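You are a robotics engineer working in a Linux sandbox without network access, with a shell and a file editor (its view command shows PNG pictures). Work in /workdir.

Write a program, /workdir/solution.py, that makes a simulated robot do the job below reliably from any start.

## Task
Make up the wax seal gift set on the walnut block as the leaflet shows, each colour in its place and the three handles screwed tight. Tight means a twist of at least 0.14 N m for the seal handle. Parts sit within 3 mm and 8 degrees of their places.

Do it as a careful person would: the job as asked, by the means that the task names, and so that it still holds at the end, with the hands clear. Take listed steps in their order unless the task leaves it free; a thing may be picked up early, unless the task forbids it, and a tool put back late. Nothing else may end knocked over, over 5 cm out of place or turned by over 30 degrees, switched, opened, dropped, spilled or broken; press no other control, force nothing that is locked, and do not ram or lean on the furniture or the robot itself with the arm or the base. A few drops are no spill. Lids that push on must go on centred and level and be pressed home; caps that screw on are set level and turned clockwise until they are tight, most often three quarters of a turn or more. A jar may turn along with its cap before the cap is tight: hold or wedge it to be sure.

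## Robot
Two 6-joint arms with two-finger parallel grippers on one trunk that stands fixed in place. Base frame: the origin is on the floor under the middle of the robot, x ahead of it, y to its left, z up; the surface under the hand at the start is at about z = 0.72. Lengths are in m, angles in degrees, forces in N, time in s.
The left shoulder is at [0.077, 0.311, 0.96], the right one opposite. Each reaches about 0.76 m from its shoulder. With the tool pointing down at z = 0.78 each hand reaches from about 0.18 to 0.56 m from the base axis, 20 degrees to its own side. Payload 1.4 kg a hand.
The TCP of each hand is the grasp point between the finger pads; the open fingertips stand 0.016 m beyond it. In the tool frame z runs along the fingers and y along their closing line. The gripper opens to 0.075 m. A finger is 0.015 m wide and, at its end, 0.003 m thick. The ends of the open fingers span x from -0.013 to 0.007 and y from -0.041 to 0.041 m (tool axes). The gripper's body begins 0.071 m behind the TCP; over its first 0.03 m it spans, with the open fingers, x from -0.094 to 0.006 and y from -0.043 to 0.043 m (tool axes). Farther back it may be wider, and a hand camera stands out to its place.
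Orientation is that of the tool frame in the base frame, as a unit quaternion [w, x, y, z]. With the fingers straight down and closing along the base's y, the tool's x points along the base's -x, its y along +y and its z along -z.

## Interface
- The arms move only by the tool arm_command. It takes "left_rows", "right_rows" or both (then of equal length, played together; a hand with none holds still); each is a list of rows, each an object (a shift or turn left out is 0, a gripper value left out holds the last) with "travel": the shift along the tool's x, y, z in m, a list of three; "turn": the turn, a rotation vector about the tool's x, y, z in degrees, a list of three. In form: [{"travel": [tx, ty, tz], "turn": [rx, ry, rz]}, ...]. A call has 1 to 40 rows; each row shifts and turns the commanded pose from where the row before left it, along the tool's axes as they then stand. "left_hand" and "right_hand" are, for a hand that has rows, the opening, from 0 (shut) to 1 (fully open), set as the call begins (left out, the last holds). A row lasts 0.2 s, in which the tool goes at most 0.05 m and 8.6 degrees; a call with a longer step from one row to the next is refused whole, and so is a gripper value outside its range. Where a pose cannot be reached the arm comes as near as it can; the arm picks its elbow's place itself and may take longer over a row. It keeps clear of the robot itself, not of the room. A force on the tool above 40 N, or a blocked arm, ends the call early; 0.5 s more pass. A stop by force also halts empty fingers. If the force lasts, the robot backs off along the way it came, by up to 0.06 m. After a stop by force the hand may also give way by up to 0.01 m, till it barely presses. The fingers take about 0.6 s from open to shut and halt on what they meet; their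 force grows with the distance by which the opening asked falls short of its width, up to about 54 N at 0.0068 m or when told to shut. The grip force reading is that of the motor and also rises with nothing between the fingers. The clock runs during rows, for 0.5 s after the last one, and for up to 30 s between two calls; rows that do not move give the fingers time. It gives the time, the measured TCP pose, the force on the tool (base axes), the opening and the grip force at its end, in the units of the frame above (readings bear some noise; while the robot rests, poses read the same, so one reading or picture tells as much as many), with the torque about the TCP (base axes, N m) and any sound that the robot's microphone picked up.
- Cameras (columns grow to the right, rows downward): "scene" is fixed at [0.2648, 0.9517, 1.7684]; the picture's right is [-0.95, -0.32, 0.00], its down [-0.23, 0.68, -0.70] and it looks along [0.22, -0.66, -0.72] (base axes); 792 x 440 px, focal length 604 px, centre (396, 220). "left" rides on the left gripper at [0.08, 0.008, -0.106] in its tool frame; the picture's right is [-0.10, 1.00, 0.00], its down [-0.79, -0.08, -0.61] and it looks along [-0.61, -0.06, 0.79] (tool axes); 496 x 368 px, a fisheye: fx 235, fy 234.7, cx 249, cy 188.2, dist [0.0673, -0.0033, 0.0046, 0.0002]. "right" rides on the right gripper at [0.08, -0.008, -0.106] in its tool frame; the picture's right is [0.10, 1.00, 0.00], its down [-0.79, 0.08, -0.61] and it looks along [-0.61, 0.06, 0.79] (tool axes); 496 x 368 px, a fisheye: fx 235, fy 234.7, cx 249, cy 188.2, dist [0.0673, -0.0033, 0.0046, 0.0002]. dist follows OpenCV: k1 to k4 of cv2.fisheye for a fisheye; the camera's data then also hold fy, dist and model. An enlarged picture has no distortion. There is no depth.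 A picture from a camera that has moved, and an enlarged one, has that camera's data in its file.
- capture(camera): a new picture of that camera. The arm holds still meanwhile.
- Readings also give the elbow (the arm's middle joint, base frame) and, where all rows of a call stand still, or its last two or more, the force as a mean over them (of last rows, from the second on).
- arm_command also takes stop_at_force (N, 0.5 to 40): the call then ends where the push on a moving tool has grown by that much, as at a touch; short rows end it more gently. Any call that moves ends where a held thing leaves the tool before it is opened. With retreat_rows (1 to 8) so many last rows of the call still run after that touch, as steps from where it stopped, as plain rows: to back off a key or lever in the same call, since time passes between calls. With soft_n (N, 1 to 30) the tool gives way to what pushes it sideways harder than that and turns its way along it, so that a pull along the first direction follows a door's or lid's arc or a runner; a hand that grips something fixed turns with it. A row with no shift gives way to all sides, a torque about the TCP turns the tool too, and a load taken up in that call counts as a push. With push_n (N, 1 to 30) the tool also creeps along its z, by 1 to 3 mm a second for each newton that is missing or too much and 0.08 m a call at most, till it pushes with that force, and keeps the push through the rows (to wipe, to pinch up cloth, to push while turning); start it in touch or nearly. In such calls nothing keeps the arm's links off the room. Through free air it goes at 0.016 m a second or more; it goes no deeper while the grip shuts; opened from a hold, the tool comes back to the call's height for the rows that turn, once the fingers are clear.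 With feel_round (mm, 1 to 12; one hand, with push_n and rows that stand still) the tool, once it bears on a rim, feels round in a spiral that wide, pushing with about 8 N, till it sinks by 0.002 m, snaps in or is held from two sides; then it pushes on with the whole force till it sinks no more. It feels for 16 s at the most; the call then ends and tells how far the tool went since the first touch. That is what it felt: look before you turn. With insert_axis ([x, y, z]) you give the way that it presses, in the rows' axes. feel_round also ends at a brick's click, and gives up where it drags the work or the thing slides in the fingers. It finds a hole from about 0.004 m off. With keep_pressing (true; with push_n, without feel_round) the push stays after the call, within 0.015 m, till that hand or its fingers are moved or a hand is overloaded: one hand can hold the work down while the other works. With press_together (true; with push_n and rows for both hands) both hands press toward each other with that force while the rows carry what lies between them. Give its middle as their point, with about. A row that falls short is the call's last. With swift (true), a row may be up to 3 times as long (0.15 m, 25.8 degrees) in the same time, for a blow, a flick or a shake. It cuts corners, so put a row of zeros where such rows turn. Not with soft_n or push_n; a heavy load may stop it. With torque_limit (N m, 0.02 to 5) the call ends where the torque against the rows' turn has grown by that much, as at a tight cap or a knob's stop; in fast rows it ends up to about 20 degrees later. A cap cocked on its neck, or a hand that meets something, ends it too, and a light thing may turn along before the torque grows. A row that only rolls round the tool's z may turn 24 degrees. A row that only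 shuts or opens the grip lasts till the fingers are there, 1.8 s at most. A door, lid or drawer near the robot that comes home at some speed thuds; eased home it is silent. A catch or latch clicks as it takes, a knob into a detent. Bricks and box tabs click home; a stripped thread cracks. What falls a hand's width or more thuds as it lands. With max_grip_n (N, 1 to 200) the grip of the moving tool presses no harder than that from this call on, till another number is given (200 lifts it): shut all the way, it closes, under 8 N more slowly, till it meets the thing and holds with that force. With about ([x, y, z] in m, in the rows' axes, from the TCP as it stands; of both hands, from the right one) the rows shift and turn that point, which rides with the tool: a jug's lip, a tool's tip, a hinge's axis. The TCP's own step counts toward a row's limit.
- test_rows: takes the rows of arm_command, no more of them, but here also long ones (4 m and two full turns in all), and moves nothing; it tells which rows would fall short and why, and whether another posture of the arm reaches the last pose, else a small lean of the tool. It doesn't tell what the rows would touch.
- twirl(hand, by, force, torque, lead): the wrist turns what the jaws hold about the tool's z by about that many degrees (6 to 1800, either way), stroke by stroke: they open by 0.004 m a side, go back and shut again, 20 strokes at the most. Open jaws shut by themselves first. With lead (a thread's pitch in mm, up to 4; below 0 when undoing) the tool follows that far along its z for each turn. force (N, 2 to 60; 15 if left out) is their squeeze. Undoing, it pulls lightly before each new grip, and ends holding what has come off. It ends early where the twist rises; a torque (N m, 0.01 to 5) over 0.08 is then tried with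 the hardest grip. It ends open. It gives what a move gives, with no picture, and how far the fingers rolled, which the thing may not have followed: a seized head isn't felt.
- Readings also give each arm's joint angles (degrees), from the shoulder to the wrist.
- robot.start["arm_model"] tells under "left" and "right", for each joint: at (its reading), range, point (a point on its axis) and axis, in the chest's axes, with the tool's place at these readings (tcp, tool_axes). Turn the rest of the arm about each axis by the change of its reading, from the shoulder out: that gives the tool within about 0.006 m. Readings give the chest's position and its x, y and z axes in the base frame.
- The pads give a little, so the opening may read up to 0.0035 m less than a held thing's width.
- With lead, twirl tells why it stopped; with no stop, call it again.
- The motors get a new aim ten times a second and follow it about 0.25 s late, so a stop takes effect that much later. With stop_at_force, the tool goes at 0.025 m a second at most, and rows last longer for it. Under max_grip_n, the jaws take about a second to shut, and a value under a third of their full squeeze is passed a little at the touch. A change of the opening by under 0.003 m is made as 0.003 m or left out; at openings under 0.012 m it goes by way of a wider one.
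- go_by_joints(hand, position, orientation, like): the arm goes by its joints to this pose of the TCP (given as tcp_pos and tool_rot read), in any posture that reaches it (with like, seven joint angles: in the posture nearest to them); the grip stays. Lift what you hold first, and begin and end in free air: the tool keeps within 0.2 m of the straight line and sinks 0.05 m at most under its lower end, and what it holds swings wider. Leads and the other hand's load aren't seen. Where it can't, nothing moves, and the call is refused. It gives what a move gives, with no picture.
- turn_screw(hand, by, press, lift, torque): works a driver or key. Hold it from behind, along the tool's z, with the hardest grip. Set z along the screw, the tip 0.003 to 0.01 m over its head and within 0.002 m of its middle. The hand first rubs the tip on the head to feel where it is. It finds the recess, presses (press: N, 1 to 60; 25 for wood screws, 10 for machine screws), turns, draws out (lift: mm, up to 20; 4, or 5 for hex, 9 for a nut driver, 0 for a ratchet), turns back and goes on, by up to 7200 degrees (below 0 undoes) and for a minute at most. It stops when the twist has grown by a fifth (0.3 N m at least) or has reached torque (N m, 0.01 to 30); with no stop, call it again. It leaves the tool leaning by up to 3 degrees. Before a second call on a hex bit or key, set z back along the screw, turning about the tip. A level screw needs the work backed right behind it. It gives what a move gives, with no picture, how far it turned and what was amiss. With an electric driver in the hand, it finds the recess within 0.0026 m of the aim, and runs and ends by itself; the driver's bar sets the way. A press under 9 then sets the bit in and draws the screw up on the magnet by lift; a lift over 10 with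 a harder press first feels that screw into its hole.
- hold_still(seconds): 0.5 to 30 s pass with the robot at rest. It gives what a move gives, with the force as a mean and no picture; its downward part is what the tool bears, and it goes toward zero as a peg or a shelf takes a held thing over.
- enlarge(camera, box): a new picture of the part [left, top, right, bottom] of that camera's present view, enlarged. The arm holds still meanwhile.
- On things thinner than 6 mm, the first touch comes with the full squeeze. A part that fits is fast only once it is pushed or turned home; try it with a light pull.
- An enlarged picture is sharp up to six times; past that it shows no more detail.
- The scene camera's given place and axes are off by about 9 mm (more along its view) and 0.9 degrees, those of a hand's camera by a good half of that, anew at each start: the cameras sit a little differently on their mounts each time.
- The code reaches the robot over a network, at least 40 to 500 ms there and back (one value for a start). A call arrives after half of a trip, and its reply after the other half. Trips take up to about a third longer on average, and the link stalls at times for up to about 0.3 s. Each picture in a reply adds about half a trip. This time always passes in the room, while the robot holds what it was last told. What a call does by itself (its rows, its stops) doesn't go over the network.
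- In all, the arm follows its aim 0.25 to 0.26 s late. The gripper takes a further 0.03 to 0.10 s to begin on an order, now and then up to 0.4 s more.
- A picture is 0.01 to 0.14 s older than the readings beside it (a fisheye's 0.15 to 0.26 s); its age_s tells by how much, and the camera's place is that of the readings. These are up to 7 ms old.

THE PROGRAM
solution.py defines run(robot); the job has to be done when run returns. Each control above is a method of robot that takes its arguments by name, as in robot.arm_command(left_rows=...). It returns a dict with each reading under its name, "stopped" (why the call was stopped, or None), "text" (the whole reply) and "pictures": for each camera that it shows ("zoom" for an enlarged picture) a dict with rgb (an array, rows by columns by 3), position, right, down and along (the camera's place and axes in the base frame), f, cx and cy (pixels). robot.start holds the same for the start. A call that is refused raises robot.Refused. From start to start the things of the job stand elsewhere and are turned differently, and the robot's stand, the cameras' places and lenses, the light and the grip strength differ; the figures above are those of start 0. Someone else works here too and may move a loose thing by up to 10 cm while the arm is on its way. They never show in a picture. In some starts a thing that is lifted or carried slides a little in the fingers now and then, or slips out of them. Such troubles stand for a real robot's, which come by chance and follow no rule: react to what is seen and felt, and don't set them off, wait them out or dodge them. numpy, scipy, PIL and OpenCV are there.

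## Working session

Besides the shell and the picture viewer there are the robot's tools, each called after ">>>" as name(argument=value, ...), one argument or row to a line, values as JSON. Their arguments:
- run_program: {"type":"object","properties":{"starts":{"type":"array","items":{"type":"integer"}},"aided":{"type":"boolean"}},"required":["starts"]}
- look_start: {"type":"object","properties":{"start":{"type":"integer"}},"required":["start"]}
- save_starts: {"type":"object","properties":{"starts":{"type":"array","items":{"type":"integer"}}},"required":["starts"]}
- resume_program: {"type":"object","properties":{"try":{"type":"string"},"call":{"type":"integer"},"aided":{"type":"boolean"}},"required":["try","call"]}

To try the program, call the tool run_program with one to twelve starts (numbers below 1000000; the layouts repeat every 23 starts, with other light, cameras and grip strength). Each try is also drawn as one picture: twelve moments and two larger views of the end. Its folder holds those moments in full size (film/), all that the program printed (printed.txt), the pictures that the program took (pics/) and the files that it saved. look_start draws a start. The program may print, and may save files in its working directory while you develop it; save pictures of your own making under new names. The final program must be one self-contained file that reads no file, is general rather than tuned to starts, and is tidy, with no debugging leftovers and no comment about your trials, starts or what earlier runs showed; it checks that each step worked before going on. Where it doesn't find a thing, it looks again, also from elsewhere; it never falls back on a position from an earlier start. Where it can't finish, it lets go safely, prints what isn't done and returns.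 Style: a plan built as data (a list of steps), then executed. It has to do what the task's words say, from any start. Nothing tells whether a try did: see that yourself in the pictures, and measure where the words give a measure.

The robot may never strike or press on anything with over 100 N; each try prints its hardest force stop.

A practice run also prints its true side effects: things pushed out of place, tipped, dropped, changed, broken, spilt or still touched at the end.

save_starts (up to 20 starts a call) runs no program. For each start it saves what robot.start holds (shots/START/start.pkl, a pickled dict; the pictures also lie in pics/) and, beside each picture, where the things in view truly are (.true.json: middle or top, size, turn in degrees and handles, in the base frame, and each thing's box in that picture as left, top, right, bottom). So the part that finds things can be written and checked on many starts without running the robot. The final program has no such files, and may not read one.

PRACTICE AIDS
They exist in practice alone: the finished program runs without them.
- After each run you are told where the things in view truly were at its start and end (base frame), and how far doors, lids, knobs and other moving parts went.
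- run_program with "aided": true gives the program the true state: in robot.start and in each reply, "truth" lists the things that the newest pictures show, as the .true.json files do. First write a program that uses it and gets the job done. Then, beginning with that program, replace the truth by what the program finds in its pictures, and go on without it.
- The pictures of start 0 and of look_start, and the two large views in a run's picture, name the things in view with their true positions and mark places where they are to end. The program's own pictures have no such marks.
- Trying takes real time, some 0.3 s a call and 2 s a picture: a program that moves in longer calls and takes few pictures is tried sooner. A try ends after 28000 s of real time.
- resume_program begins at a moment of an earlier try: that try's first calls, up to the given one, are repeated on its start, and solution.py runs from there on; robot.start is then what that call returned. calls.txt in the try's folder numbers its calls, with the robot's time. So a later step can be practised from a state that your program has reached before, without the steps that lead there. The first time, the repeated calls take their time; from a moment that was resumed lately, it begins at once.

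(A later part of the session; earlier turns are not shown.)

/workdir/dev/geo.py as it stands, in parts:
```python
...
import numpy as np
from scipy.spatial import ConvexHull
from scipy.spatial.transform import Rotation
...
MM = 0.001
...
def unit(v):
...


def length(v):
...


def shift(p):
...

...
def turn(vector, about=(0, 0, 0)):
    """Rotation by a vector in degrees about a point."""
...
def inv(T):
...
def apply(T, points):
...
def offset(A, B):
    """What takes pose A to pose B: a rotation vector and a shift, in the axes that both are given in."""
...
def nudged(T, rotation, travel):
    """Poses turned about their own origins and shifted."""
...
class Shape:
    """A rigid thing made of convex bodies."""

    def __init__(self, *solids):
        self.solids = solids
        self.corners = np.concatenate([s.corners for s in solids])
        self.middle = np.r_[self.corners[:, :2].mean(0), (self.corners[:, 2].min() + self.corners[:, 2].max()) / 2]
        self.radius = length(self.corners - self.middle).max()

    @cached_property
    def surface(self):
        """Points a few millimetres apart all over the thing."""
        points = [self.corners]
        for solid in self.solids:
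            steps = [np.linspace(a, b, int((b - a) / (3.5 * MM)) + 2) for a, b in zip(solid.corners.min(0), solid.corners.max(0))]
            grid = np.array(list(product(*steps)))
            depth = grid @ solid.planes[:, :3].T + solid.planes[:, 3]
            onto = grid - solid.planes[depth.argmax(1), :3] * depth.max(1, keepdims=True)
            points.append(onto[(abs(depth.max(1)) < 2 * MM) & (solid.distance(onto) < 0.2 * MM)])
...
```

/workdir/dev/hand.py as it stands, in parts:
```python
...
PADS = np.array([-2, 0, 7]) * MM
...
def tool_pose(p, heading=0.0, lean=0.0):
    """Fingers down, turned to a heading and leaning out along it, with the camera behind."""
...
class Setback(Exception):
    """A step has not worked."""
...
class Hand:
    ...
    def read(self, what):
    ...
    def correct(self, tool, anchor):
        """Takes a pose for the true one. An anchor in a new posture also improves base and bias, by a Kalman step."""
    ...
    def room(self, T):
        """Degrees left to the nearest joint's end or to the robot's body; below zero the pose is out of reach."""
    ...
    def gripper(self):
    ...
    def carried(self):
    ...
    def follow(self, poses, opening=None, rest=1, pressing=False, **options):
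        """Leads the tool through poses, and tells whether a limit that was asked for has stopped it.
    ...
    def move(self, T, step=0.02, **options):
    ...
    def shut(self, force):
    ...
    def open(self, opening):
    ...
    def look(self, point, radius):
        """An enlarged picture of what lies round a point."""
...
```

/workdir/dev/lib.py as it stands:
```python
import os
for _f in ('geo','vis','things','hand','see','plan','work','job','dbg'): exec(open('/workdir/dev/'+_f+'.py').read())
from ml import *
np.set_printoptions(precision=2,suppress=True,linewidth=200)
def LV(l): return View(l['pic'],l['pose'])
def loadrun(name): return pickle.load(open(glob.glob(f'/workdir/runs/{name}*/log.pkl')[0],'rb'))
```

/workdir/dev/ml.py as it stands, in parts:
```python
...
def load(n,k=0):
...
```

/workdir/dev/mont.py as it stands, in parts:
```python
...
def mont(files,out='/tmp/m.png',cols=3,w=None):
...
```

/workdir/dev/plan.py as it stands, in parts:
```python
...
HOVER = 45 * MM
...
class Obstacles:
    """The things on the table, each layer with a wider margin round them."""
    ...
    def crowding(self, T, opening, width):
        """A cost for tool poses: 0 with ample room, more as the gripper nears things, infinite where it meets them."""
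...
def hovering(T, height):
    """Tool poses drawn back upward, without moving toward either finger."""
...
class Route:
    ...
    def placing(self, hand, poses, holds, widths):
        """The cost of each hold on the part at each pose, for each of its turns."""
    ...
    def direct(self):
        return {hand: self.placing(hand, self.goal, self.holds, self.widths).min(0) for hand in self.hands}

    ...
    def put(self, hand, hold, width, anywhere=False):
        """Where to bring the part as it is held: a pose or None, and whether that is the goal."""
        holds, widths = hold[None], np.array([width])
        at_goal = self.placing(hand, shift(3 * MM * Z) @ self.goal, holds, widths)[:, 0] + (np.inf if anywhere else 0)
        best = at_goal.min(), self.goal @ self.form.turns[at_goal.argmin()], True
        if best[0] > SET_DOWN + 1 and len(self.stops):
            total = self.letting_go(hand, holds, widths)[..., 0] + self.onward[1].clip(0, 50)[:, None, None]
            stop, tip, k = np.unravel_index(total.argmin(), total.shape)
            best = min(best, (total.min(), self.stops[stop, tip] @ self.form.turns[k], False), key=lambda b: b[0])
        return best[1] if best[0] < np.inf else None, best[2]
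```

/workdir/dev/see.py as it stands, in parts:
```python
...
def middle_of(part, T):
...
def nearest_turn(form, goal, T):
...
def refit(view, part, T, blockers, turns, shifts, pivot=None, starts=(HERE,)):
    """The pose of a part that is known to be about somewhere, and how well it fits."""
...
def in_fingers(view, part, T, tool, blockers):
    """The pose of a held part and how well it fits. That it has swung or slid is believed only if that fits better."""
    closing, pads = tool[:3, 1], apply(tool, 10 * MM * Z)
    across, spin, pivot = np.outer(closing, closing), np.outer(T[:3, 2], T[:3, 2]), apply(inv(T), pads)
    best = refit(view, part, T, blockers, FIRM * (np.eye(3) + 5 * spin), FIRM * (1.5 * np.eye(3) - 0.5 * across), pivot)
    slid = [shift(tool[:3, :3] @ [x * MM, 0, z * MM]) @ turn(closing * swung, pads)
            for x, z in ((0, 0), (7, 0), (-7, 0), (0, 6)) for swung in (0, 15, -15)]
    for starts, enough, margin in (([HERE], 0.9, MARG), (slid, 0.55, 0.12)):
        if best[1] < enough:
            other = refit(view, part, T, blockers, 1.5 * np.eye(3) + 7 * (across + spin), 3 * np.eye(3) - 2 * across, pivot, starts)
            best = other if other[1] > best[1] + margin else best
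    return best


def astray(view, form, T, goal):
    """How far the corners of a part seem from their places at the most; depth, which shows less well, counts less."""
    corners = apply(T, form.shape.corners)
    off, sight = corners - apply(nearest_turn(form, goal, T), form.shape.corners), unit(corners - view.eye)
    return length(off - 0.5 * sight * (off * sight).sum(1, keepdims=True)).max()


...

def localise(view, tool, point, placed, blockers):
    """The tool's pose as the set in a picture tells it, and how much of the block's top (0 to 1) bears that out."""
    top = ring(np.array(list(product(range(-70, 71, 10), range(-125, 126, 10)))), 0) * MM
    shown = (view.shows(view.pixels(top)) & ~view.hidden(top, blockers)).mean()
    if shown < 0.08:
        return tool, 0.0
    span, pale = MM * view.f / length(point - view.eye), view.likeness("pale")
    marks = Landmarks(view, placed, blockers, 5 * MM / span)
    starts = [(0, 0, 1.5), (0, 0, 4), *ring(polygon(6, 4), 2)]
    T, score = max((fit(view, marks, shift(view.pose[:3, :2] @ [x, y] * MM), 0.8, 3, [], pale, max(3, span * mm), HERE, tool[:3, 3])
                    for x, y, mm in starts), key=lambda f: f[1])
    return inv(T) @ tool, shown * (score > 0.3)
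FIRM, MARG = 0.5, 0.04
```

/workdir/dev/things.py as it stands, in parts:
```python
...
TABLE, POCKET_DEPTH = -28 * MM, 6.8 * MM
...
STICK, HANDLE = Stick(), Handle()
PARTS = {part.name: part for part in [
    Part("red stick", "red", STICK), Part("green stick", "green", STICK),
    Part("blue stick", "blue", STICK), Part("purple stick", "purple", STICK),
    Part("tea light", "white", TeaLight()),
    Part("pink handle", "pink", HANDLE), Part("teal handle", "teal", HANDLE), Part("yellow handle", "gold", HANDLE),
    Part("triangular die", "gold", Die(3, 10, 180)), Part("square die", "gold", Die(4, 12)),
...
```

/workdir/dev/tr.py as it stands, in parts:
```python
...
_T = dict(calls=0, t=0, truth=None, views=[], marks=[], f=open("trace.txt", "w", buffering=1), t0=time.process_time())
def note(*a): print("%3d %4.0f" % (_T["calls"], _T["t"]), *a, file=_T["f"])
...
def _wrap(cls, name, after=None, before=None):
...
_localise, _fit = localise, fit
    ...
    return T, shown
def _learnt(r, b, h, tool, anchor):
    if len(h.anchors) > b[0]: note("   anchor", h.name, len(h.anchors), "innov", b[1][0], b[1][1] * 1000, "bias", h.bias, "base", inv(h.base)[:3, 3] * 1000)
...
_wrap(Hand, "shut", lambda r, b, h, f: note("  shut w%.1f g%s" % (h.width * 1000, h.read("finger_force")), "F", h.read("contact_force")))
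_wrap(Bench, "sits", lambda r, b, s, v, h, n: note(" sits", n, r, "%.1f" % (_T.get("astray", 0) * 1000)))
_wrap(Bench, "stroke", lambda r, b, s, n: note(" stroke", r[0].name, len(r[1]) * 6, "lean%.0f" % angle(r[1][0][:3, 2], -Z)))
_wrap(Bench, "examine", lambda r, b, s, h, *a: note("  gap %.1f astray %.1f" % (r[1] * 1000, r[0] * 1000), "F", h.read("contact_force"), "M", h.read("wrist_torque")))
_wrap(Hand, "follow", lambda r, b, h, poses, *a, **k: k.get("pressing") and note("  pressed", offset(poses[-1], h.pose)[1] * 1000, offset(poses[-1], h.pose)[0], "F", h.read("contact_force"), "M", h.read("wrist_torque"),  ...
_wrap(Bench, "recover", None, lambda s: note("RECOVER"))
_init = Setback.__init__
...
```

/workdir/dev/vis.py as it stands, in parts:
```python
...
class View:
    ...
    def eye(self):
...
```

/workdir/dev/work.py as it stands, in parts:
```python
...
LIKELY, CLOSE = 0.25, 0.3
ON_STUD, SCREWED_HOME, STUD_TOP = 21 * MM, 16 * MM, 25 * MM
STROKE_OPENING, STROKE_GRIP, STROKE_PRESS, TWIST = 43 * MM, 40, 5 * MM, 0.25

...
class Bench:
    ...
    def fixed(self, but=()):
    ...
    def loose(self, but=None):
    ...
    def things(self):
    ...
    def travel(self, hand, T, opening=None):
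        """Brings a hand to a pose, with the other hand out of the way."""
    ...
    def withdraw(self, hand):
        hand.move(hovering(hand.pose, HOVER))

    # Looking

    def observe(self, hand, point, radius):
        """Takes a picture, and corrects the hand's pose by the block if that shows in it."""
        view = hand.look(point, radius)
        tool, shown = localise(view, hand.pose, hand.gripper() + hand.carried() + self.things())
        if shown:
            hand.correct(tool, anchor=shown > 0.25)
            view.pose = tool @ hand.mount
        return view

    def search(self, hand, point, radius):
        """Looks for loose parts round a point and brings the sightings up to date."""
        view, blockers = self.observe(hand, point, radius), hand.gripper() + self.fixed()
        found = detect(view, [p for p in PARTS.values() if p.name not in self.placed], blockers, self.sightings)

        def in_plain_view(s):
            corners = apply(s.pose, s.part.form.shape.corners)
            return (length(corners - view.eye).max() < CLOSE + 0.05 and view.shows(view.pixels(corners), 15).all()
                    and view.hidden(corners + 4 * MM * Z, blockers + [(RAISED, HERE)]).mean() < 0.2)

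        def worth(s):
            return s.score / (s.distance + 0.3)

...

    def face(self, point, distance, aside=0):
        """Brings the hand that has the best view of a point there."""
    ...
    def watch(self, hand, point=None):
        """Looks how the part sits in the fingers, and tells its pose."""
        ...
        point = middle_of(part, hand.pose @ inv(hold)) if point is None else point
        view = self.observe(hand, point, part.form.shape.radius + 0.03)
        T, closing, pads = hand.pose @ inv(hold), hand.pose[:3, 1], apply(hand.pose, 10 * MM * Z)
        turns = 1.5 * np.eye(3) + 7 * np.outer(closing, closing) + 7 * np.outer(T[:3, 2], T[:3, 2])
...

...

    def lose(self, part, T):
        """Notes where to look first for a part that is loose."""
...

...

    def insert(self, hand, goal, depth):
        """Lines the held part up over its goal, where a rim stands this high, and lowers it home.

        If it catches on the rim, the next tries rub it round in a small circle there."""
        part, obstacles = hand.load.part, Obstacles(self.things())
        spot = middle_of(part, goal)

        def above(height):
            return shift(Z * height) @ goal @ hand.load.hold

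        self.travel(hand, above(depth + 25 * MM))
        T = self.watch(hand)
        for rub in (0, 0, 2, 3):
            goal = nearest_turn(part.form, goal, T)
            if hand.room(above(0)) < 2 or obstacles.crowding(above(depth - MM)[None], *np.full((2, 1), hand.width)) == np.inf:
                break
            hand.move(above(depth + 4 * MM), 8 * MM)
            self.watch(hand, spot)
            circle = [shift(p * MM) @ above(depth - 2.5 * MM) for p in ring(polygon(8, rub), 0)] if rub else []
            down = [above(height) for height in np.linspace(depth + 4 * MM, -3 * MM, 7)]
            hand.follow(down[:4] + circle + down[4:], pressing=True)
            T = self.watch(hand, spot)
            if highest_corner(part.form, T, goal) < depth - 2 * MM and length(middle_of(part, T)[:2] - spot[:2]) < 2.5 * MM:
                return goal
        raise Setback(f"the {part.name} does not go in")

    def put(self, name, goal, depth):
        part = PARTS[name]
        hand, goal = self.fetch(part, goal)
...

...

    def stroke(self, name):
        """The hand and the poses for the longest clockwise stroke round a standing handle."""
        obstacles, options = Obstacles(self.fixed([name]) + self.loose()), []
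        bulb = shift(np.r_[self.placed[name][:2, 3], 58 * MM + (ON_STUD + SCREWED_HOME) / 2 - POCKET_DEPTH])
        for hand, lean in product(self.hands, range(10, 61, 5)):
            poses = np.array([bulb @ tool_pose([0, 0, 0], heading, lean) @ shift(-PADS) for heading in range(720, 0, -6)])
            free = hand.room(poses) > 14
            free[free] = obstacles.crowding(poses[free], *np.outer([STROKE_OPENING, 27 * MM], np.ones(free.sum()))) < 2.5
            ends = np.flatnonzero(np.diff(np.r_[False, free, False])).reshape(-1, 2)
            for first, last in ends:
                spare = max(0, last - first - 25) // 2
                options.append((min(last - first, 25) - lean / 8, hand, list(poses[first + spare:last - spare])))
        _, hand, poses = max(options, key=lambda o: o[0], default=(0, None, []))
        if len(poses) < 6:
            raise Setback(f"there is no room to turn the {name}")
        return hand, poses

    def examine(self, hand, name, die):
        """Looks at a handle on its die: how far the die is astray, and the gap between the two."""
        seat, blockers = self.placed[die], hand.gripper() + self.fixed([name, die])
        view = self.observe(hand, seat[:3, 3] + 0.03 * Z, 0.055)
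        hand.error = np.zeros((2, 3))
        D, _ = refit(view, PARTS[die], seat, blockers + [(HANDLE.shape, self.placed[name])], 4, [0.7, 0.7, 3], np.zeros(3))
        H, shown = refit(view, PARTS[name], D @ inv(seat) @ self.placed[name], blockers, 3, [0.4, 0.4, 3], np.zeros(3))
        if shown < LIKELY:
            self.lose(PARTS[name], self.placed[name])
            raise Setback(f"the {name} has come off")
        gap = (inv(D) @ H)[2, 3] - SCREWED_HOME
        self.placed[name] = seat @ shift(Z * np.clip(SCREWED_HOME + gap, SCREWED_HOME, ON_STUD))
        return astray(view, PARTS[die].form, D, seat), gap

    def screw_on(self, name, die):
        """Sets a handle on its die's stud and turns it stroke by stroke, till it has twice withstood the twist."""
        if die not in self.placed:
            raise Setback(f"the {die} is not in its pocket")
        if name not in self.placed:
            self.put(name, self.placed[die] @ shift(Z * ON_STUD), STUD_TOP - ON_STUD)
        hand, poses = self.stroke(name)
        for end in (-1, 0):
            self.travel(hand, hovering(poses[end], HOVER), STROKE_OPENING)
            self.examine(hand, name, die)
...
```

```bash
cd /workdir/runs; for s in 1 2 5; do echo == $s; sed -n '/STEP 12/,$p' 023_start$s/trace.txt | grep -E "pressed|gap|shut|SETBACK|!|stroke" | cut -c1-170 | sed -n "$([ $s = 1 ] && echo 27,62 || echo 1,42)p"; done
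```

```text
== 1
272  586   gap 1.2 astray 0.8 F [2.6, 3.7, -0.7] M [-0.09, 0.0, 0.02]
274  594   shut w25.6 g37.6 F [2.3, 1.3, 0.0]
275  599   pressed [ 0.2 -1.8  5.6] [-0.6 -0.5  0.4] F [-2.2, -1.8, 4.1] M [-0.12, 0.06, -0.02] w25.6
277  601   gap 0.8 astray 0.8 F [-0.2, 0.6, 0.8] M [-0.09, 0.01, -0.01]
279  609   shut w25.6 g36.4 F [-4.2, -1.2, -0.9]
280  614   pressed [-0.1 -0.3  3.3] [ 0.2 -0.2  0.8] F [-4.4, -4.8, 2.4] M [-0.03, -0.01, 0.04] w25.6
282  616   gap 0.4 astray 0.9 F [-4.5, -3.4, -0.1] M [-0.03, 0.01, 0.01]
284  624   shut w25.2 g36.7 F [0.1, 0.0, 0.1]
285  629   pressed [ 0.2 -1.7  4.9] [-0.6 -0.3  0.8] F [-4.5, -4.0, 2.7] M [-0.05, 0.01, 0.08] w25.2
287  631   gap -0.1 astray 0.8 F [1.2, 1.1, 0.0] M [-0.05, 0.02, 0.04]
289  639   shut w25.6 g37.1 F [-0.1, -0.3, -0.5]
290  645   pressed [-0.8  1.3  2.5] [0.1 0.3 1.1] F [-5.2, -3.7, 2.2] M [0.07, -0.02, 0.26] w25.6
292  647   gap -0.5 astray 1.0 F [-2.9, -1.8, 0.3] M [0.03, 0.01, 0.04]
294  655   shut w25.2 g37.2 F [-5.7, -1.8, 1.0]
295  656   ! right F [-5.8 -2.  -0.2] stopped in row 4 (right hand): the torque grew by the amount asked; the commanded pose is now the measured one stopped in row 4 (rig
295  656   pressed [ 4.7 -7.2  4.4] [  0.2  -2.1 126.8] F [-5.8, -2.0, -0.2] M [0.03, 0.01, -0.04] w25.6
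297  658   gap -0.3 astray 1.2 F [-1.8, 0.8, 0.8] M [0.02, -0.02, 0.0]
299  662   shut w25.2 g36.5 F [1.0, 0.3, 0.9]
300  667   pressed [ 5.1 -4.   5.1] [-1.3 -0.8  0.9] F [-2.0, -5.3, 1.5] M [-0.05, 0.02, 0.31] w24.5
302  669   gap -0.5 astray 1.0 F [2.2, 1.9, -0.4] M [-0.06, -0.01, 0.04]
304  677   shut w25.6 g36.6 F [5.6, 0.6, 0.8]
305  682   pressed [-0.3 -1.8  2.6] [-1.  0.  1.] F [3.5, 4.8, 4.5] M [-0.02, 0.08, 0.25] w25.6
307  684   gap -0.5 astray 1.0 F [-3.2, -2.2, -0.1] M [-0.01, -0.03, -0.01]
309  692   shut w25.6 g35.6 F [3.9, 0.9, 2.2]
310  697   pressed [ 5.  -3.9  5.6] [-1.4 -1.   0.8] F [-1.9, -5.2, 2.9] M [-0.03, -0.03, 0.33] w24.5
312  699   gap -0.4 astray 1.0 F [1.5, 0.7, -0.4] M [-0.02, -0.07, 0.0]
314  707   shut w25.6 g37.3 F [4.3, 1.6, -1.0]
315  712   pressed [-1.1 -0.8  1.7] [-0.6  0.6  1.8] F [-3.9, -3.9, 1.2] M [-0.01, 0.03, 0.26] w25.2
317  714   gap -0.4 astray 1.0 F [-3.1, -2.7, -0.1] M [0.02, -0.01, -0.01]
319  722   shut w25.6 g36.3 F [-5.4, -1.1, 0.8]
320  723   ! right F [-5.  -0.5  0.3] stopped in row 4 (right hand): the torque grew by the amount asked; the commanded pose is now the measured one stopped in row 4 (rig
320  723   pressed [ 4.1 -7.7  4.9] [  0.3  -1.8 129.7] F [-5.0, -0.5, 0.3] M [0.06, -0.04, -0.03] w25.6
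322  724   gap -0.1 astray 1.5 F [3.4, 0.9, 0.1] M [-0.03, 0.0, -0.03]
324  728   shut w25.6 g36.3 F [4.9, 1.8, 2.1]
325  734   ! right F [0.2 0.6 0.7] stopped in row 24 (right hand): the held thing left the tool; the commanded pose is now the measured one stopped in row 24 (right hand)
325  734   pressed [ 3.8 -1.2  3. ] [-0.4 -0.8 -0.1] F [0.2, 0.6, 0.7] M [-0.04, -0.03, 0.01] w0.0
== 2
237  517   shut w25.4 g26.7 F [3.0, -0.1, 2.3]
243  530   pressed [-0.4 -0.8  0.9] [ 0.3 -0.1 -0.6] F [-1.3, -0.1, 1.2] M [0.03, 0.02, -0.02] w25.4
252  550   shut w25.4 g26.6 F [1.0, -0.4, -0.5]
260  566   pressed [3.4 4.2 8. ] [ 1.4 -0.8  0.6] F [-0.5, -0.4, 4.0] M [-0.07, 0.11, 0.01] w25.4
264  570   pressed [1.7 3.4 7.2] [ 0.8 -1.1  0.5] F [-2.5, -1.3, 3.8] M [-0.04, 0.03, 0.0] w25.4
268  576   pressed [1.3 1.5 4.9] [ 0.7 -0.6  0. ] F [-1.9, -1.0, 4.2] M [-0.08, 0.06, 0.0] w25.4
272  582   pressed [0.  0.1 0.9] [0.1 0.  0.1] F [-1.9, 0.0, 3.1] M [-0.05, 0.08, -0.07] w25.4
275  585  stroke left 144 lean55
278  598 SETBACK the teal handle has come off
280  601   ! left F [ 2.   0.4 -1.5]  left hand out of reach, approached as far as the arm can: row 2 (row 2: the arm can't take that pose from this posture; short by 0.0
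381  806   shut w25.8 g26.5 F [0.4, -0.6, 0.6]
388  819   pressed [-0.2 -0.2  2.6] [ 0.1 -0.2  0. ] F [-3.4, 2.9, -0.4] M [0.01, -0.02, -0.05] w25.8
391  822  stroke left 144 lean60
393  829 SETBACK the teal handle has come off
395  832   ! left F [ 3.3 -1.3  0.4]  left hand out of reach, approached as far as the arm can: row 3 (row 3: the arm can't take that pose from this posture; short by 0.0
675 1471 SETBACK the teal handle was not found
677 1475   ! left F [ 1.7 -0.1 -2. ]  left hand out of reach, approached as far as the arm can: row 3 (row 3: the arm can't take that pose from this posture; short by 0.0
843 1857   ! right F [-8.2 -1.4 -2.6] stopped in row 6 (right hand): the force on the tool passed its limit at 40 N (the readings are from after the stop); the commanded 
843 1857 SETBACK the right arm was stopped: stopped in row 6 (right hand): the force on the tool passed its limit at 40 N (the readings are from after the stop); the comm
844 1858   ! right F [-20.5  -4.8  -4.5]  
845 1859   ! right F [3.8 0.2 0. ] stopped in row 3 (right hand): the force on the tool passed its limit at 40 N (the readings are from after the stop); the commanded pos
845 1859 SETBACK the right arm was stopped: stopped in row 3 (right hand): the force on the tool passed its limit at 40 N (the readings are from after the stop); the comm
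946 2088 SETBACK the teal handle was not found
== 5
239  492   shut w25.8 g27.9 F [4.6, -1.2, 2.3]
246  506   pressed [ 0.8 -0.9  8.6] [-1.1 -1.4 -0.4] F [-1.4, -0.9, 4.7] M [0.06, 0.09, 0.0] w25.8
250  510   pressed [ 0.4 -0.8  9.6] [-1.8 -1.6 -0.3] F [-0.5, -0.3, 4.2] M [0.04, 0.06, 0.02] w25.8
254  516   pressed [ 1.2 -0.5 10.2] [-1.1 -1.7 -0.1] F [0.3, 0.3, 5.2] M [0.05, 0.06, 0.03] w25.8
258  522   pressed [ 1.5 -0.3 11.2] [-1.7 -1.4  0.2] F [-2.3, -4.0, 6.0] M [0.04, 0.07, 0.02] w25.8
259  522 SETBACK the teal handle does not go in
264  546   pressed [-0.2 -0.2 -0.8] [0.  0.1 0. ] F [-1.2, -1.7, 1.2] M [-0.02, 0.0, 0.0] w25.8
275  569   shut w25.5 g26.1 F [0.3, 0.4, 0.7]
283  585   pressed [3.2 2.4 5.8] [ 0.8 -1.1  0.4] F [-1.2, -0.1, 3.4] M [-0.02, 0.04, -0.04] w25.5
287  589   pressed [0.1 0.2 1.7] [ 0.1  0.  -0.1] F [-1.0, -0.2, 3.0] M [-0.06, 0.07, -0.06] w25.5
290  593  stroke right 156 lean15
292  601   gap 3.2 astray 0.7 F [4.1, 1.1, -0.3] M [-0.01, 0.02, -0.02]
294  611   gap 3.8 astray 5.0 F [-2.9, -2.3, -0.5] M [0.0, -0.03, -0.01]
296  615   shut w25.3 g37.3 F [4.2, 2.2, 3.3]
297  621   pressed [-0.5 -0.9  4.8] [ 0.  -0.1  0.6] F [-4.8, -1.7, 2.0] M [-0.06, 0.03, 0.04] w25.3
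299  622   gap 3.6 astray 1.6 F [-4.0, -1.4, 0.4] M [-0.02, 0.01, 0.03]
301  631   shut w25.5 g34.7 F [-0.5, 0.7, 0.7]
302  637   pressed [-0.4 -1.7  4.7] [ 0.2 -0.   0.6] F [-4.5, -3.6, 3.7] M [-0.07, -0.05, 0.01] w25.5
304  638   gap 3.0 astray 1.7 F [0.3, 0.7, 0.5] M [-0.01, 0.0, 0.03]
306  647   shut w25.5 g32.8 F [0.7, 0.7, -0.2]
307  653   pressed [-0.5 -0.4  3.1] [ 0.2 -0.   0.7] F [-5.3, -2.4, 3.0] M [-0.01, 0.0, 0.02] w25.5
309  654   gap 2.4 astray 1.9 F [0.5, 0.1, 0.5] M [-0.04, 0.01, 0.04]
311  663   shut w25.5 g36.4 F [-5.7, -1.2, -1.5]
312  669   pressed [-0.   0.1  2.6] [ 0.5 -0.2  0.9] F [1.3, 0.3, 2.8] M [0.02, -0.01, 0.05] w25.5
314  670   gap 2.1 astray 2.1 F [-4.8, -2.1, -0.4] M [0.01, 0.0, 0.02]
316  679   shut w25.6 g33.4 F [0.1, 0.3, 1.0]
317  685   pressed [-0.1 -0.1  3.2] [ 0.3 -0.1  0.7] F [-4.4, -1.8, 2.5] M [0.01, -0.02, 0.05] w25.6
319  686   gap 1.2 astray 1.1 F [-3.1, -1.5, -0.8] M [0.02, 0.06, -0.01]
321  695   shut w25.6 g35.6 F [-4.9, -1.3, -1.0]
322  701   pressed [0.9 0.3 2.7] [ 0.4 -0.2  0.6] F [-5.2, -2.5, 0.8] M [0.05, -0.04, 0.05] w25.6
324  703   gap 1.0 astray 2.0 F [0.1, -0.2, 0.4] M [0.02, -0.03, 0.03]
326  711   shut w25.5 g37.8 F [0.8, 0.5, -0.7]
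327  717   pressed [0.6 1.  1.8] [0.3 0.  0.9] F [-1.3, -0.1, 0.9] M [0.06, -0.01, 0.05] w25.5
329  718   gap 0.1 astray 1.9 F [-0.3, -0.2, -0.1] M [0.06, -0.02, 0.03]
331  727   shut w25.3 g36.7 F [2.5, 1.1, 1.8]
332  733   pressed [-0.6 -0.1  3.1] [ 0.3 -0.3  0.8] F [-3.4, -1.5, 3.0] M [-0.03, 0.0, 0.03] w25.3
334  734   gap -0.2 astray 1.9 F [-4.0, -2.0, 0.1] M [0.03, 0.0, 0.02]
336  743   shut w25.5 g38.8 F [-4.1, -2.5, 0.4]
337  749   pressed [-0.9 -1.6  4.1] [-0.1 -0.   0.8] F [2.7, 1.5, 7.9] M [-0.14, 0.13, 0.05] w25.5
339  750   gap -0.6 astray 1.8 F [1.9, -0.2, 0.9] M [0.01, 0.03, 0.01]
341  759   shut w25.5 g32.0 F [-1.1, -0.5, 1.0]
342  767   pressed [-0.6 -1.5  3.2] [-0.1 -0.1  2.6] F [-6.3, -3.1, 2.3] M [0.03, -0.01, 0.38] w25.3
```

```bash
cd /workdir/runs; ls | tr '\n' ' '; echo; python3 - <<'E'
import glob,json,collections
c=collections.Counter()
for f in glob.glob('/workdir/runs/*/pics/*zoom*.json'):
    if 'true' in f: continue
    j=json.load(open(f))
    p=j.get('position')
    if p and p[2]>1.5: c[f.split('/')[3]]+=1
print(c)
E
ls 023_start0 023_start0/film | head -40; cat /workdir/dev/ml.py /workdir/dev/ov.py /workdir/dev/dbg.py
```

```text
002_start1 003_start1 004_start1 005_start1 006_start4 007_start0 007_start24 007_start26 007_start31 008_start26 010_start0 011_start0 011_start1 012_start0 013_start0 014_start0 015_start0 016_start0 017_start0 018_start0 018_start1 018_start10 018_start11 018_start2 018_start3 018_start4 018_start5 018_start6 018_start7 018_start8 018_start9 019_start0 020_start0 020_start1 020_start5 021_start0 021_start1 021_start2 022_start0 023_start0 023_start1 023_start2 023_start5 
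Counter({'003_start1': 5, '005_start1': 2})
023_start0:
calls.txt
film
film.png
log.pkl
pics
printed.txt
solution.py
trace.txt

023_start0/film:
00_0s.png
01_45s.png
02_108s.png
03_162s.png
04_232s.png
05_323s.png
06_500s.png
07_713s.png
08_879s.png
09_1038s.png
10_1289s.png
11_1488s.png
import sys,glob,pickle
from mont import mont
def load(n,k=0):
    d=sorted(glob.glob(f'/workdir/runs/{int(n):03d}_*'))[k]
    return pickle.load(open(d+'/log.pkl','rb'))
if __name__=='__main__':
    L=load(sys.argv[1])
    idx=[int(a) for a in sys.argv[2].split(',')]
    mont([L[i]['pic']['rgb'] for i in idx],cols=int(sys.argv[3]) if len(sys.argv)>3 else 3,w=int(sys.argv[4]) if len(sys.argv)>4 else None,out=sys.argv[5] if len(sys.argv)>5 else '/tmp/m.png')
"""ov.py RUN START calls [cols width]: overlays"""
from lib import *
from PIL import Image, ImageDraw
def rundir(run,start): return glob.glob(f'/workdir/runs/{int(run):03d}_start{start}')[0]
def views(run,start):
    V=pickle.load(open(rundir(run,start)+'/log.pkl','rb'))['views']; F=sorted(glob.glob(rundir(run,start)+'/pics/*zoom.png'),key=lambda f:int(f.split('/')[-1].split('_')[0]))
    for v,f in zip(V[::-1],F[::-1]): v['file']=f
    return {v['call']:v for v in V}
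def getview(run,start,r):
    f=r['file']
    return View(dict(rgb=np.array(Image.open(f).convert('RGB')),f=r['f'],cx=r['centre'][0]+.5,cy=r['centre'][1]+.5),r['pose'])
if __name__=='__main__':
    run,start=sys.argv[1:3]; V=views(run,start); ims=[]; calls=[]
    for a in sys.argv[3].split(','):
        lo,hi=map(int,(a+'-'+a).split('-')[:2]); calls+=[c for c in V if lo<=c<=hi]
    for c in calls:
        r=V[c]; v=getview(run,start,r)
        im=Image.fromarray(overlay(v,[(FIXTURE,HERE,(0,255,255))]*('loc' in r)+[(PARTS[n].form.shape,T,(255,0,255)) for n,T,q in r['items']]))
        ImageDraw.Draw(im).text((3,15),'call %d'%c,fill=(255,255,0)); ims.append(np.array(im))
    mont(ims,cols=int(sys.argv[4]) if len(sys.argv)>4 else 3,w=int(sys.argv[5]) if len(sys.argv)>5 else None)
def overlay(view,items,k=1,blockers=()):
    im=cv2.resize(view.rgb,None,fx=k,fy=k,interpolation=cv2.INTER_CUBIC) if k!=1 else view.rgb.copy()
    for shape,T,col in items:
        P,_,o=shape.edges(apply(inv(T),view.eye),max(0.6*MM,5*length(T[:3,3]-view.eye)/view.f)); P=apply(T,P)
        hid=view.hidden(P,blockers)
        for p,oo in zip(view.pixels(P[~hid]),o[~hid]):
            if abs(p).max()<3000:
                q=((p+.5)*k-.5).round().astype(int); im[max(q[1],0):max(q[1]+1+(k>1),0),max(q[0],0):max(q[0]+1+(k>1),0)]=col if oo else (255,255,255)
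    return im
def pic_pose(p): return frame(np.array([p[k] for k in ("right","down","along")]).T,p["position"])
def read_pose(r, h):
    q = r[h + "_tool_rot"]
    return frame(Rotation.from_quat([q[1], q[2], q[3], q[0]]).as_matrix(), r[h + "_tcp_pos"])
```

```bash
cd /workdir/runs; python3 - <<'E'
import glob,json
for f in sorted(glob.glob('/workdir/runs/00[35]*/pics/*zoom*.json')):
    if 'true' in f: continue
    j=json.load(open(f))
    if j['position'][2]>1.5:
        from PIL import Image
        print(f,Image.open(f[:-4]+'png').size,j['f'] if 'f' in j else j)
E
ls 023_start1/film
```

```text
/workdir/runs/003_start1/pics/001_zoom.json (792, 440) 1399.8
/workdir/runs/003_start1/pics/002_zoom.json (792, 440) 2659.6
/workdir/runs/003_start1/pics/003_zoom.json (792, 440) 2659.6
/workdir/runs/003_start1/pics/004_zoom.json (792, 440) 2659.6
/workdir/runs/003_start1/pics/005_zoom.json (792, 440) 2659.6
/workdir/runs/005_start1/pics/035_zoom.json (792, 440) 1834.2
/workdir/runs/005_start1/pics/036_zoom.json (792, 440) 1841.2
00_0s.png
01_39s.png
02_85s.png
03_112s.png
04_160s.png
05_235s.png
06_329s.png
07_459s.png
08_631s.png
09_743s.png
10_883s.png
11_1024s.png
```

```bash
cd /workdir/dev; python3 - <<'E'
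from mont import mont
from PIL import Image
import numpy as np
fs=['003_start1/pics/002_zoom.png','005_start1/pics/035_zoom.png','023_start1/film/06_329s.png','023_start1/film/07_459s.png']
mont([np.array(Image.open('/workdir/runs/'+f).convert('RGB').resize((792,440))) for f in fs],cols=2,w=792)
E
```

```text
(no output)
```

View /tmp/m.png

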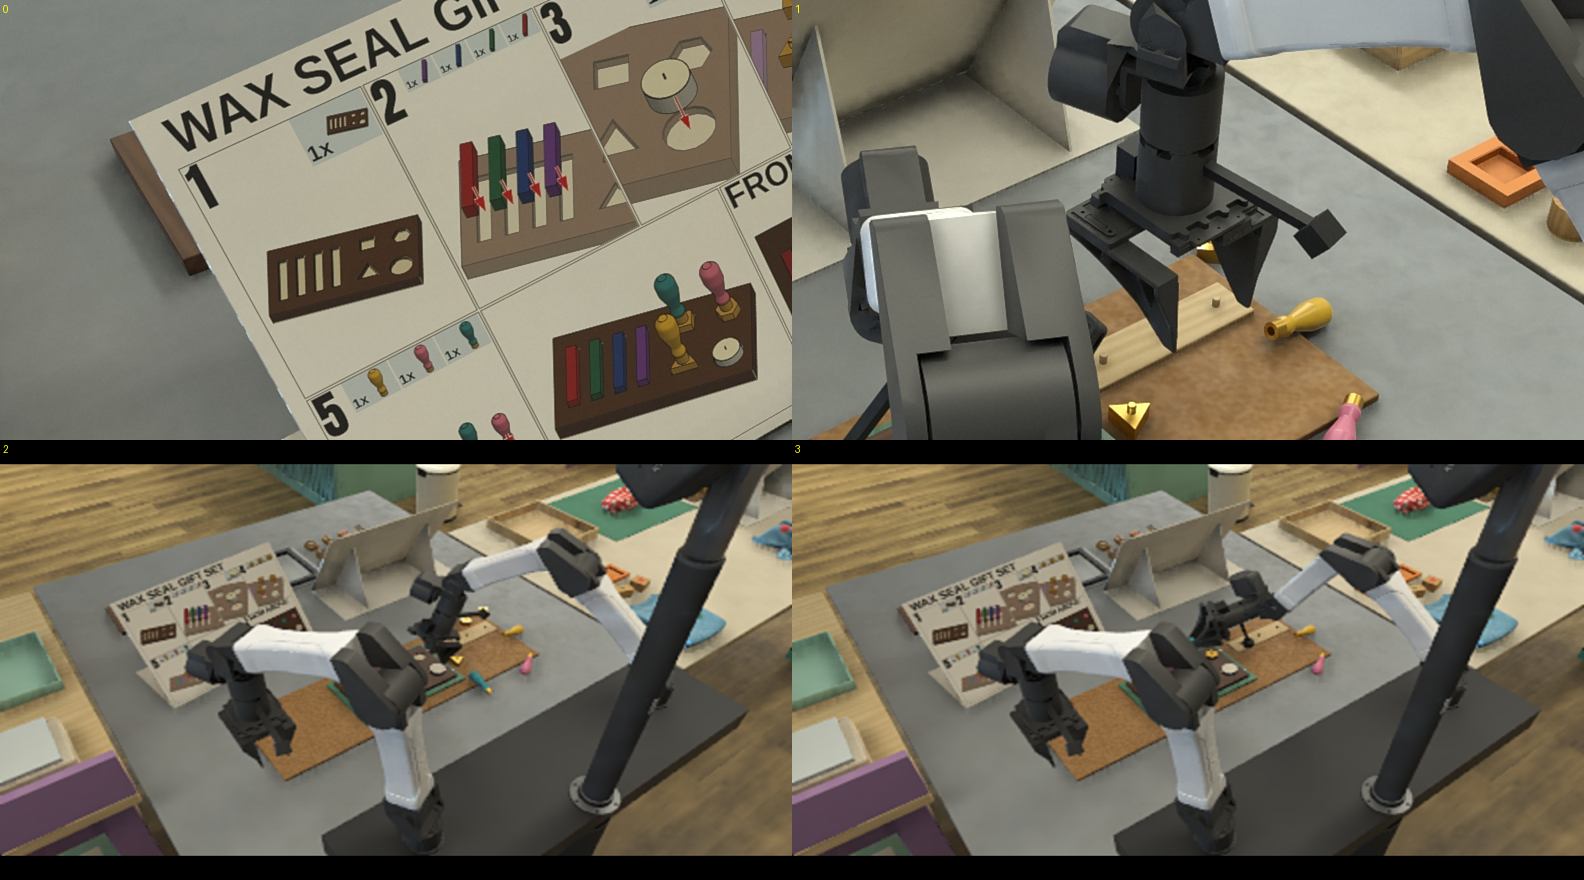

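```bash
cd /workdir/runs; for s in 0 1 2 5; do echo == $s; awk '/STEP/{if(n!="")printf "%s:%s ", n, c; n=$4; c=""} /put True/{c=c"|"} /put False/{c=c"S"} /pressed/{c=c"p"} /SETBACK/{c=c"X"} /stroke/{exit} END{printf "%s:%s\n", n, c}' 023_start$s/trace.txt; sed -n '1,/STEP 12/p' 023_start$s/trace.txt | grep -E "SETBACK|STEP 12" | cut -c1-120; done
```

```text
== 0
0: 1: 2:|p 3:|p 4:Sp|pppX 4:|p 5:|p 6: 7:|p 8:|p 9:|p 10:|p 11: 12:|p
127  298 SETBACK not in place: blue stick
247  522 STEP 12 the teal handle tight on the square die cpu 109
== 1
0: 1: 2:|p 3:|p 4:|p 5:|p 6: 7:|pX|p 7:|p 8:|p 9:|p 10:|p 11: 12:|pp
131  282 SETBACK the tea light does not go in
212  434 STEP 12 the teal handle tight on the square die cpu 97
== 2
0: 1: 2:|p 3:|p 4:X 4:Sp|p 5:|p 6: 7:|p 8:|pp 9:|p 10:|p 11: 12:Sp|pppp
 83  204 SETBACK the fingers have missed the blue stick
229  478 STEP 12 the teal handle tight on the square die cpu 110
== 5
0: 1: 2:|p 3:|p 4:|p 5:|ppp 6: 7:Sp|pp 8:|p 9:|pp 10:|p 11: 12:|ppppXSp 12:|pp
232  466 STEP 12 the teal handle tight on the square die cpu 125
```

```bash
cd /workdir/dev; python3 - <<'E'
import re
def sub(f,a,b,n=1):
    s=open(f).read(); assert s.count(a)>=1,(f,a); open(f,'w').write(s.replace(a,b) if n==0 else s.replace(a,b,n))
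def between(f,a,z,b):
    s=open(f).read(); i=s.index(a); j=s.index(z,i) if z else len(s); open(f,'w').write(s[:i]+b+s[j:])
sub('see.py','FIRM, MARG = 0.5, 0.04\n','')
between('see.py','    across, spin, pivot = np.outer','def astray','''    across, spin = np.outer(closing, closing), np.outer(T[:3, 2], T[:3, 2])
    freedom = 1.5 * np.eye(3) + 7 * (across + spin), 3 * np.eye(3) - 2 * across, apply(inv(T), pads)
    kept = refit(view, part, T, blockers, *freedom)
    if kept[1] > 0.55:
        return kept
    slides = [shift(tool[:3, :3] @ [x * MM, 0, z * MM]) @ turn(closing * swung, pads)
              for x, z in ((0, 0), (7, 0), (-7, 0), (0, 6)) for swung in (0, 15, -15)]
    slid = refit(view, part, T, blockers, *freedom, slides)
    return slid if slid[1] > kept[1] + 0.12 else kept


''')
# planner
sub('plan.py','''    @cached_property
    def stops(self):''','''    def arriving(self, hand, holds, widths, height=0):
        """The same at the goal, where it also counts whether the camera has a good view."""
        eyes = (self.goal @ self.form.turns[:, None] @ holds @ hand.mount)[..., :3, 3]
        steep = unit(eyes - self.goal[:3, 3])[..., 2]
        poor_view = np.interp(steep, [0.15, 0.4, 0.9, 1], [2.5, 0, 0, 1.5])
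        return self.placing(hand, shift(height * Z) @ self.goal, holds, widths) + poor_view

    @cached_property
    def stops(self):''')
sub('plan.py','{hand: self.placing(hand, self.goal, self.holds, self.widths).min(0)','{hand: self.arriving(hand, self.holds, self.widths).min(0)')
sub('plan.py','self.placing(hand, shift(3 * MM * Z) @ self.goal, holds, widths)[:, 0]','self.arriving(hand, holds, widths, 3 * MM)[:, 0]')
# work
sub('work.py','43 * MM, 40, 5 * MM, 0.25','43 * MM, 45, 5 * MM, 0.2')
sub('work.py','''        hand.move(hovering(hand.pose, HOVER))

''','''        up = hovering(hand.pose, HOVER)
        hand.move(up if hand.room(up) > 5 else hand.pose @ shift(-HOVER * Z))

''')
between('work.py','    def observe(','    def search(','''    def observe(self, hand, point, radius, doubtful=(), anchor=True):
        """Takes a picture, and corrects the hand's pose by the block and the parts that are surely in their places."""
        view, sure = hand.look(point, radius), [name for name in self.placed if name not in doubtful]
        blockers = hand.gripper() + hand.carried() + self.loose() + self.fixed(but=sure)
        tool, shown = localise(view, hand.pose, point, self.fixed(but=doubtful), blockers)
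        if shown:
            hand.correct(tool, anchor and shown > 0.25)
            view.pose = tool @ hand.mount
        return view

''')
between('work.py','        T, closing, pads = hand.pose @ inv(hold)','    def lose(','''        T, score = in_fingers(view, part, hand.pose @ inv(hold), hand.pose, hand.gripper() + self.fixed())
        if score < 0.22:
            raise Setback(f"the {part.name} does not show in the fingers")
        hand.load = hand.load._replace(hold=inv(T) @ hand.pose)
        return T

    def sits(self, view, hand, name, slack=0):
        """Whether a picture shows a part where it was put."""
        part, goal = PARTS[name], self.placed[name]
        T, score = refit(view, part, goal, hand.gripper() + self.fixed([name]), 3, [1.5, 1.5, 3])
        return score > 0.3 and astray(view, part.form, T, goal) < part.form.play + slack

    def amiss(self, *names, slack=0):
        """The parts that are not in their places, after looks from other sides too where that is in doubt."""
        places = {name: middle_of(PARTS[name], self.placed[name]) for name in names if name in self.placed}
        amiss = []
        for half in (-1, 1):
            doubtful = [name for name in places if places[name][1] * half > 0]
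            for aside in (0, 35, -35):
                middle = np.mean([places[name] for name in doubtful], 0) if doubtful else None
                if doubtful and (hand := self.face(middle, 0.24, aside)):
                    view = self.observe(hand, middle, 0.085, doubtful)
                    doubtful = [name for name in doubtful if not self.sits(view, hand, name, slack)]
            amiss += doubtful
        return amiss

    def check(self, *names):
        """A part that is out of place counts as loose again; a handle, or a die under one, as not yet tight."""
        amiss = self.amiss(*names)
        for name, T in [(name, self.placed[name]) for name in amiss]:
            handles = {other for other, P in self.placed.items() if PARTS[other].form is HANDLE and length(P[:2, 3] - T[:2, 3]) < 0.01}
            self.upset |= handles
            if not handles:
                self.lose(PARTS[name], T)
        if amiss:
            raise Setback(f"not in place: {', '.join(amiss)}")

''')
between('work.py','    def insert(','    def put(','''    def insert(self, hand, goal, depth):
        """Lines the held part up over its goal, where a rim stands this high, and lowers it home.

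        The camera is least sure of how far away the part is; so if it catches on the rim, it is tried nearer and farther."""
        part, obstacles, spot = hand.load.part, Obstacles(self.things()), middle_of(hand.load.part, goal)

        def down(top, bottom, count, farther=0):
            away = unit((spot - (hand.pose @ hand.mount)[:3, 3]) * [1, 1, 0])
            return [shift(Z * z + away * farther * MM) @ goal @ hand.load.hold for z in np.linspace(top, bottom, count)]

        self.travel(hand, *down(depth + 25 * MM, 0, 1))
        T = self.watch(hand)
        for farther in (0, 0, -1.5, 1.5, -3, 3, 0):
            goal = nearest_turn(part.form, goal, T)
            at_rim, home = down(depth - MM, 0, 2)
            if hand.room(home) < 2 or obstacles.crowding(at_rim[None], *np.full((2, 1), hand.width)) == np.inf:
                break
            hand.follow(down(depth + 14 * MM, depth + 4 * MM, 3, farther))
            self.watch(hand, spot)
            hand.follow(down(depth + 3 * MM, -2.5 * MM, 5, farther), pressing=True)
            T = self.watch(hand, spot)
            if highest_corner(part.form, T, goal) < depth / 2 and length(middle_of(part, T)[:2] - spot[:2]) < 5 * MM:
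                return goal
        if part.form is HANDLE or highest_corner(part.form, T, goal) > depth + 3 * MM:
            raise Setback(f"the {part.name} does not go in")
        return goal

''')
sub('work.py','part.form.shape.radius + 0.03)\n            if not self.sits','part.form.shape.radius + 0.03, [name])\n            if not self.sits')
between('work.py','    def stroke(',None,'''    def stroke(self, name):
        """The hand and the poses for a long clockwise stroke round a standing handle, with steep fingers if possible."""
        obstacles, options = Obstacles(self.fixed([name]) + self.loose()), []
        bulb = shift(np.r_[self.placed[name][:2, 3], 58 * MM + (ON_STUD + SCREWED_HOME) / 2 - POCKET_DEPTH])
        for hand, lean in product(self.hands, range(10, 56, 5)):
            poses = np.array([bulb @ tool_pose([0, 0, 0], heading, lean) @ shift(-PADS) for heading in range(720, 0, -6)])
            free = (hand.room(poses) > 12) & (hand.room(poses @ shift(-HOVER * Z)) > 6)
            free[free] = obstacles.crowding(poses[free], *np.outer([STROKE_OPENING, 27 * MM], np.ones(free.sum()))) < 2.5
            for first, last in np.flatnonzero(np.diff(np.r_[False, free, False])).reshape(-1, 2):
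                spare = max(0, last - first - 25) // 2
                worth = min(last - first, 25) - np.interp(lean, [0, 40, 55], [0, 5, 16])
                options += [(worth, hand, poses[first + spare:last - spare])] * int(last - first > 5)
        if not options:
            raise Setback(f"there is no room to turn the {name}")
        return max(options, key=lambda o: o[0])[1:]

    def examine(self, hand, name, die):
        """Looks at a handle on its die, and tells the gap between the two."""
        seat, blockers = self.placed[die], hand.gripper() + self.fixed([name, die])
        view = self.observe(hand, seat[:3, 3] + 0.03 * Z, 0.06, [name], anchor=False)
        D, _ = refit(view, PARTS[die], seat, blockers + [(HANDLE.shape, self.placed[name])], 4, [0.7, 0.7, 3], np.zeros(3))
        H, score = refit(view, PARTS[name], D @ inv(seat) @ self.placed[name], blockers, 3, [0.4, 0.4, 3], np.zeros(3))
        if score < LIKELY:
            raise Setback(f"the {name} does not show on its die")
        gap = (inv(D) @ H)[2, 3] - SCREWED_HOME
        self.placed[name] = seat @ shift(Z * np.clip(SCREWED_HOME + gap, SCREWED_HOME, ON_STUD))
        return gap

    def rehearse(self, hand, poses, name, die):
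        """Goes backward along a stroke with open fingers, and tells the poses to aim at so as to follow it truly."""
        self.travel(hand, poses[-1] @ shift(-HOVER * Z), STROKE_OPENING)
        self.examine(hand, name, die)
        marks, errors = [len(poses) - 1, len(poses) // 2, 0], []
        for last, mark in zip(marks[:1] + marks, marks):
            hand.follow(between(hand.pose, poses[last], 10 * MM) + list(poses[mark:last][::-1]))
            self.examine(hand, name, die)
            errors.append(hand.error)
        errors = interp1d(marks, errors, axis=0)(range(len(poses)))
        return np.array([nudged(T, *-error) for T, error in zip(poses, errors)])

    def twist(self, hand, poses, piece):
        """Turns through a stroke piece by piece, and tells how far it got and whether the handle withstood."""
        for end in range(piece, len(poses) + piece - 1, piece):
            hand.follow(shift(-Z * STROKE_PRESS) @ poses[end - piece + 1:end + 1], pressing=True)
            if hand.read("wrist_torque")[2] > TWIST:
                return end, True
        return len(poses), False

    def screw_on(self, name, die):
        """Sets a handle on its die's stud and turns it stroke by stroke, till it has twice withstood the twist."""
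        if self.amiss(name, slack=6 * MM):
            self.lose(PARTS[name], self.placed[name])
            self.check(die)
        if die not in self.placed:
            raise Setback(f"the {die} is not in its pocket")
        if name not in self.placed:
            self.put(name, self.placed[die] @ shift(Z * ON_STUD), STUD_TOP - ON_STUD)
        hand, poses = self.stroke(name)
        poses = self.rehearse(hand, poses, name, die)
        gap, stops, turned = self.placed[name][2, 3] + POCKET_DEPTH - SCREWED_HOME, 0, 0
        while turned < 3000 and stops < 4:
            hand.error = np.zeros((2, 3))
            hand.shut(STROKE_GRIP if turned < 2000 else 200)
            if abs(hand.width - 26 * MM) > 3 * MM:
                raise Setback(f"the fingers have missed the {name}")
            end, withstood = self.twist(hand, poses, 5 if gap < 1.5 * MM else len(poses))
            hand.open(STROKE_OPENING)
            gap, stops, turned = self.examine(hand, name, die), (stops + 1) * withstood, turned + 6 * end
            if stops > 1 and gap < 1.5 * MM:
                self.placed[name] = self.placed[die] @ shift(Z * SCREWED_HOME)
                return self.withdraw(hand)
            hand.error = np.zeros((2, 3))
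            hand.follow(poses[end::-1])
        raise Setback(f"the {name} does not get tight")
''')
sub('geo.py','from scipy.spatial import ConvexHull','from scipy.interpolate import interp1d\nfrom scipy.spatial import ConvexHull')
# tracing
between('tr.py','def localise(view','def _learnt','''def localise(view, tool, point, placed, blockers):
    _T["q"] = 0; T, shown = _localise(view, tool, point, placed, blockers); r, p = offset(tool, T)
    if _T["q"]: note("   loc q%.2f shown%.2f" % (_T["q"], shown), r, p * 1000)
    view.rec["loc"], view.rec["shown"], view.rec["blockers"], view.rec["point"] = _T["q"], shown, len(blockers), point
    view.rec["placed"] = dict(_T["bench"].placed)
    if shown: view.rec["pose"] = T @ view.rec["mount"]
    return T, shown
_wrap(Bench, "__init__", lambda r, b, s, robot: _T.update(bench=s))
''')
sub('tr.py','''lambda r, b, s, v, h, n: note(" sits"''','''lambda r, b, s, v, h, n, *a: note(" sits"''')
sub('tr.py','''note("  gap %.1f astray %.1f" % (r[1] * 1000, r[0] * 1000), "F"''','''note("  gap %.1f" % (r * 1000), "err", h.error[1] * 1000, "F"''')
sub('tr.py','''_wrap(Bench, "recover"''','''_wrap(Hand, "follow", lambda r, b, h, poses, *a, **k: h.load and len(poses) == 3 and not k and note("  lag", offset(poses[-1], h.pose)[1] * 1000))
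_hc = highest_corner
def highest_corner(*a):
    r = _hc(*a); note("  corner %.1f" % (r * 1000)); return r
_wrap(Bench, "recover"''')
E
python3 build.py limit=5 && sed -n '/def down/,/+3/p' work.py | head -8; cat c54.py | head -30
```

```text
        def down(top, bottom, count, farther=0):
            away = unit((spot - (hand.pose @ hand.mount)[:3, 3]) * [1, 1, 0])
            return [shift(Z * z + away * farther * MM) @ goal @ hand.load.hold for z in np.linspace(top, bottom, count)]

        self.travel(hand, *down(depth + 25 * MM, 0, 1))
        T = self.watch(hand)
        for farther in (0, 0, -1.5, 1.5, -3, 3, 0):
            goal = nearest_turn(part.form, goal, T)
from lib import *
class H(Hand):
    def __init__(s,name,x,y): s.name=name; s.base=inv(shift([x,y,.748])); s.bias=np.zeros(6)
for x in (.515,.565):
  for y in (-.075,.025,.075,.125):
    for die,pocket in DIES.items():
        bulb=shift(np.r_[np.array(POCKETS[pocket][0])*MM,.0697]); out=[]
        for name in SIDE:
            h=H(name,x,y); row=[]
            for lean in range(0,71,10):
                poses=np.array([bulb@tool_pose([0,0,0],hd,lean)@shift(-PADS) for hd in range(720,0,-6)])
                free=(h.room(poses)>12)&(h.room(poses@shift(-Z*.04))>6)
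                ends=np.flatnonzero(np.diff(np.r_[False,free,False])).reshape(-1,2)
                row.append(int(max([b-a-1 for a,b in ends],default=0))*6)
            out.append(name[0]+' '+' '.join('%3d'%r for r in row))
        print(x,'%6.3f'%y,'%-6s'%die[:6],' | '.join(out))
```

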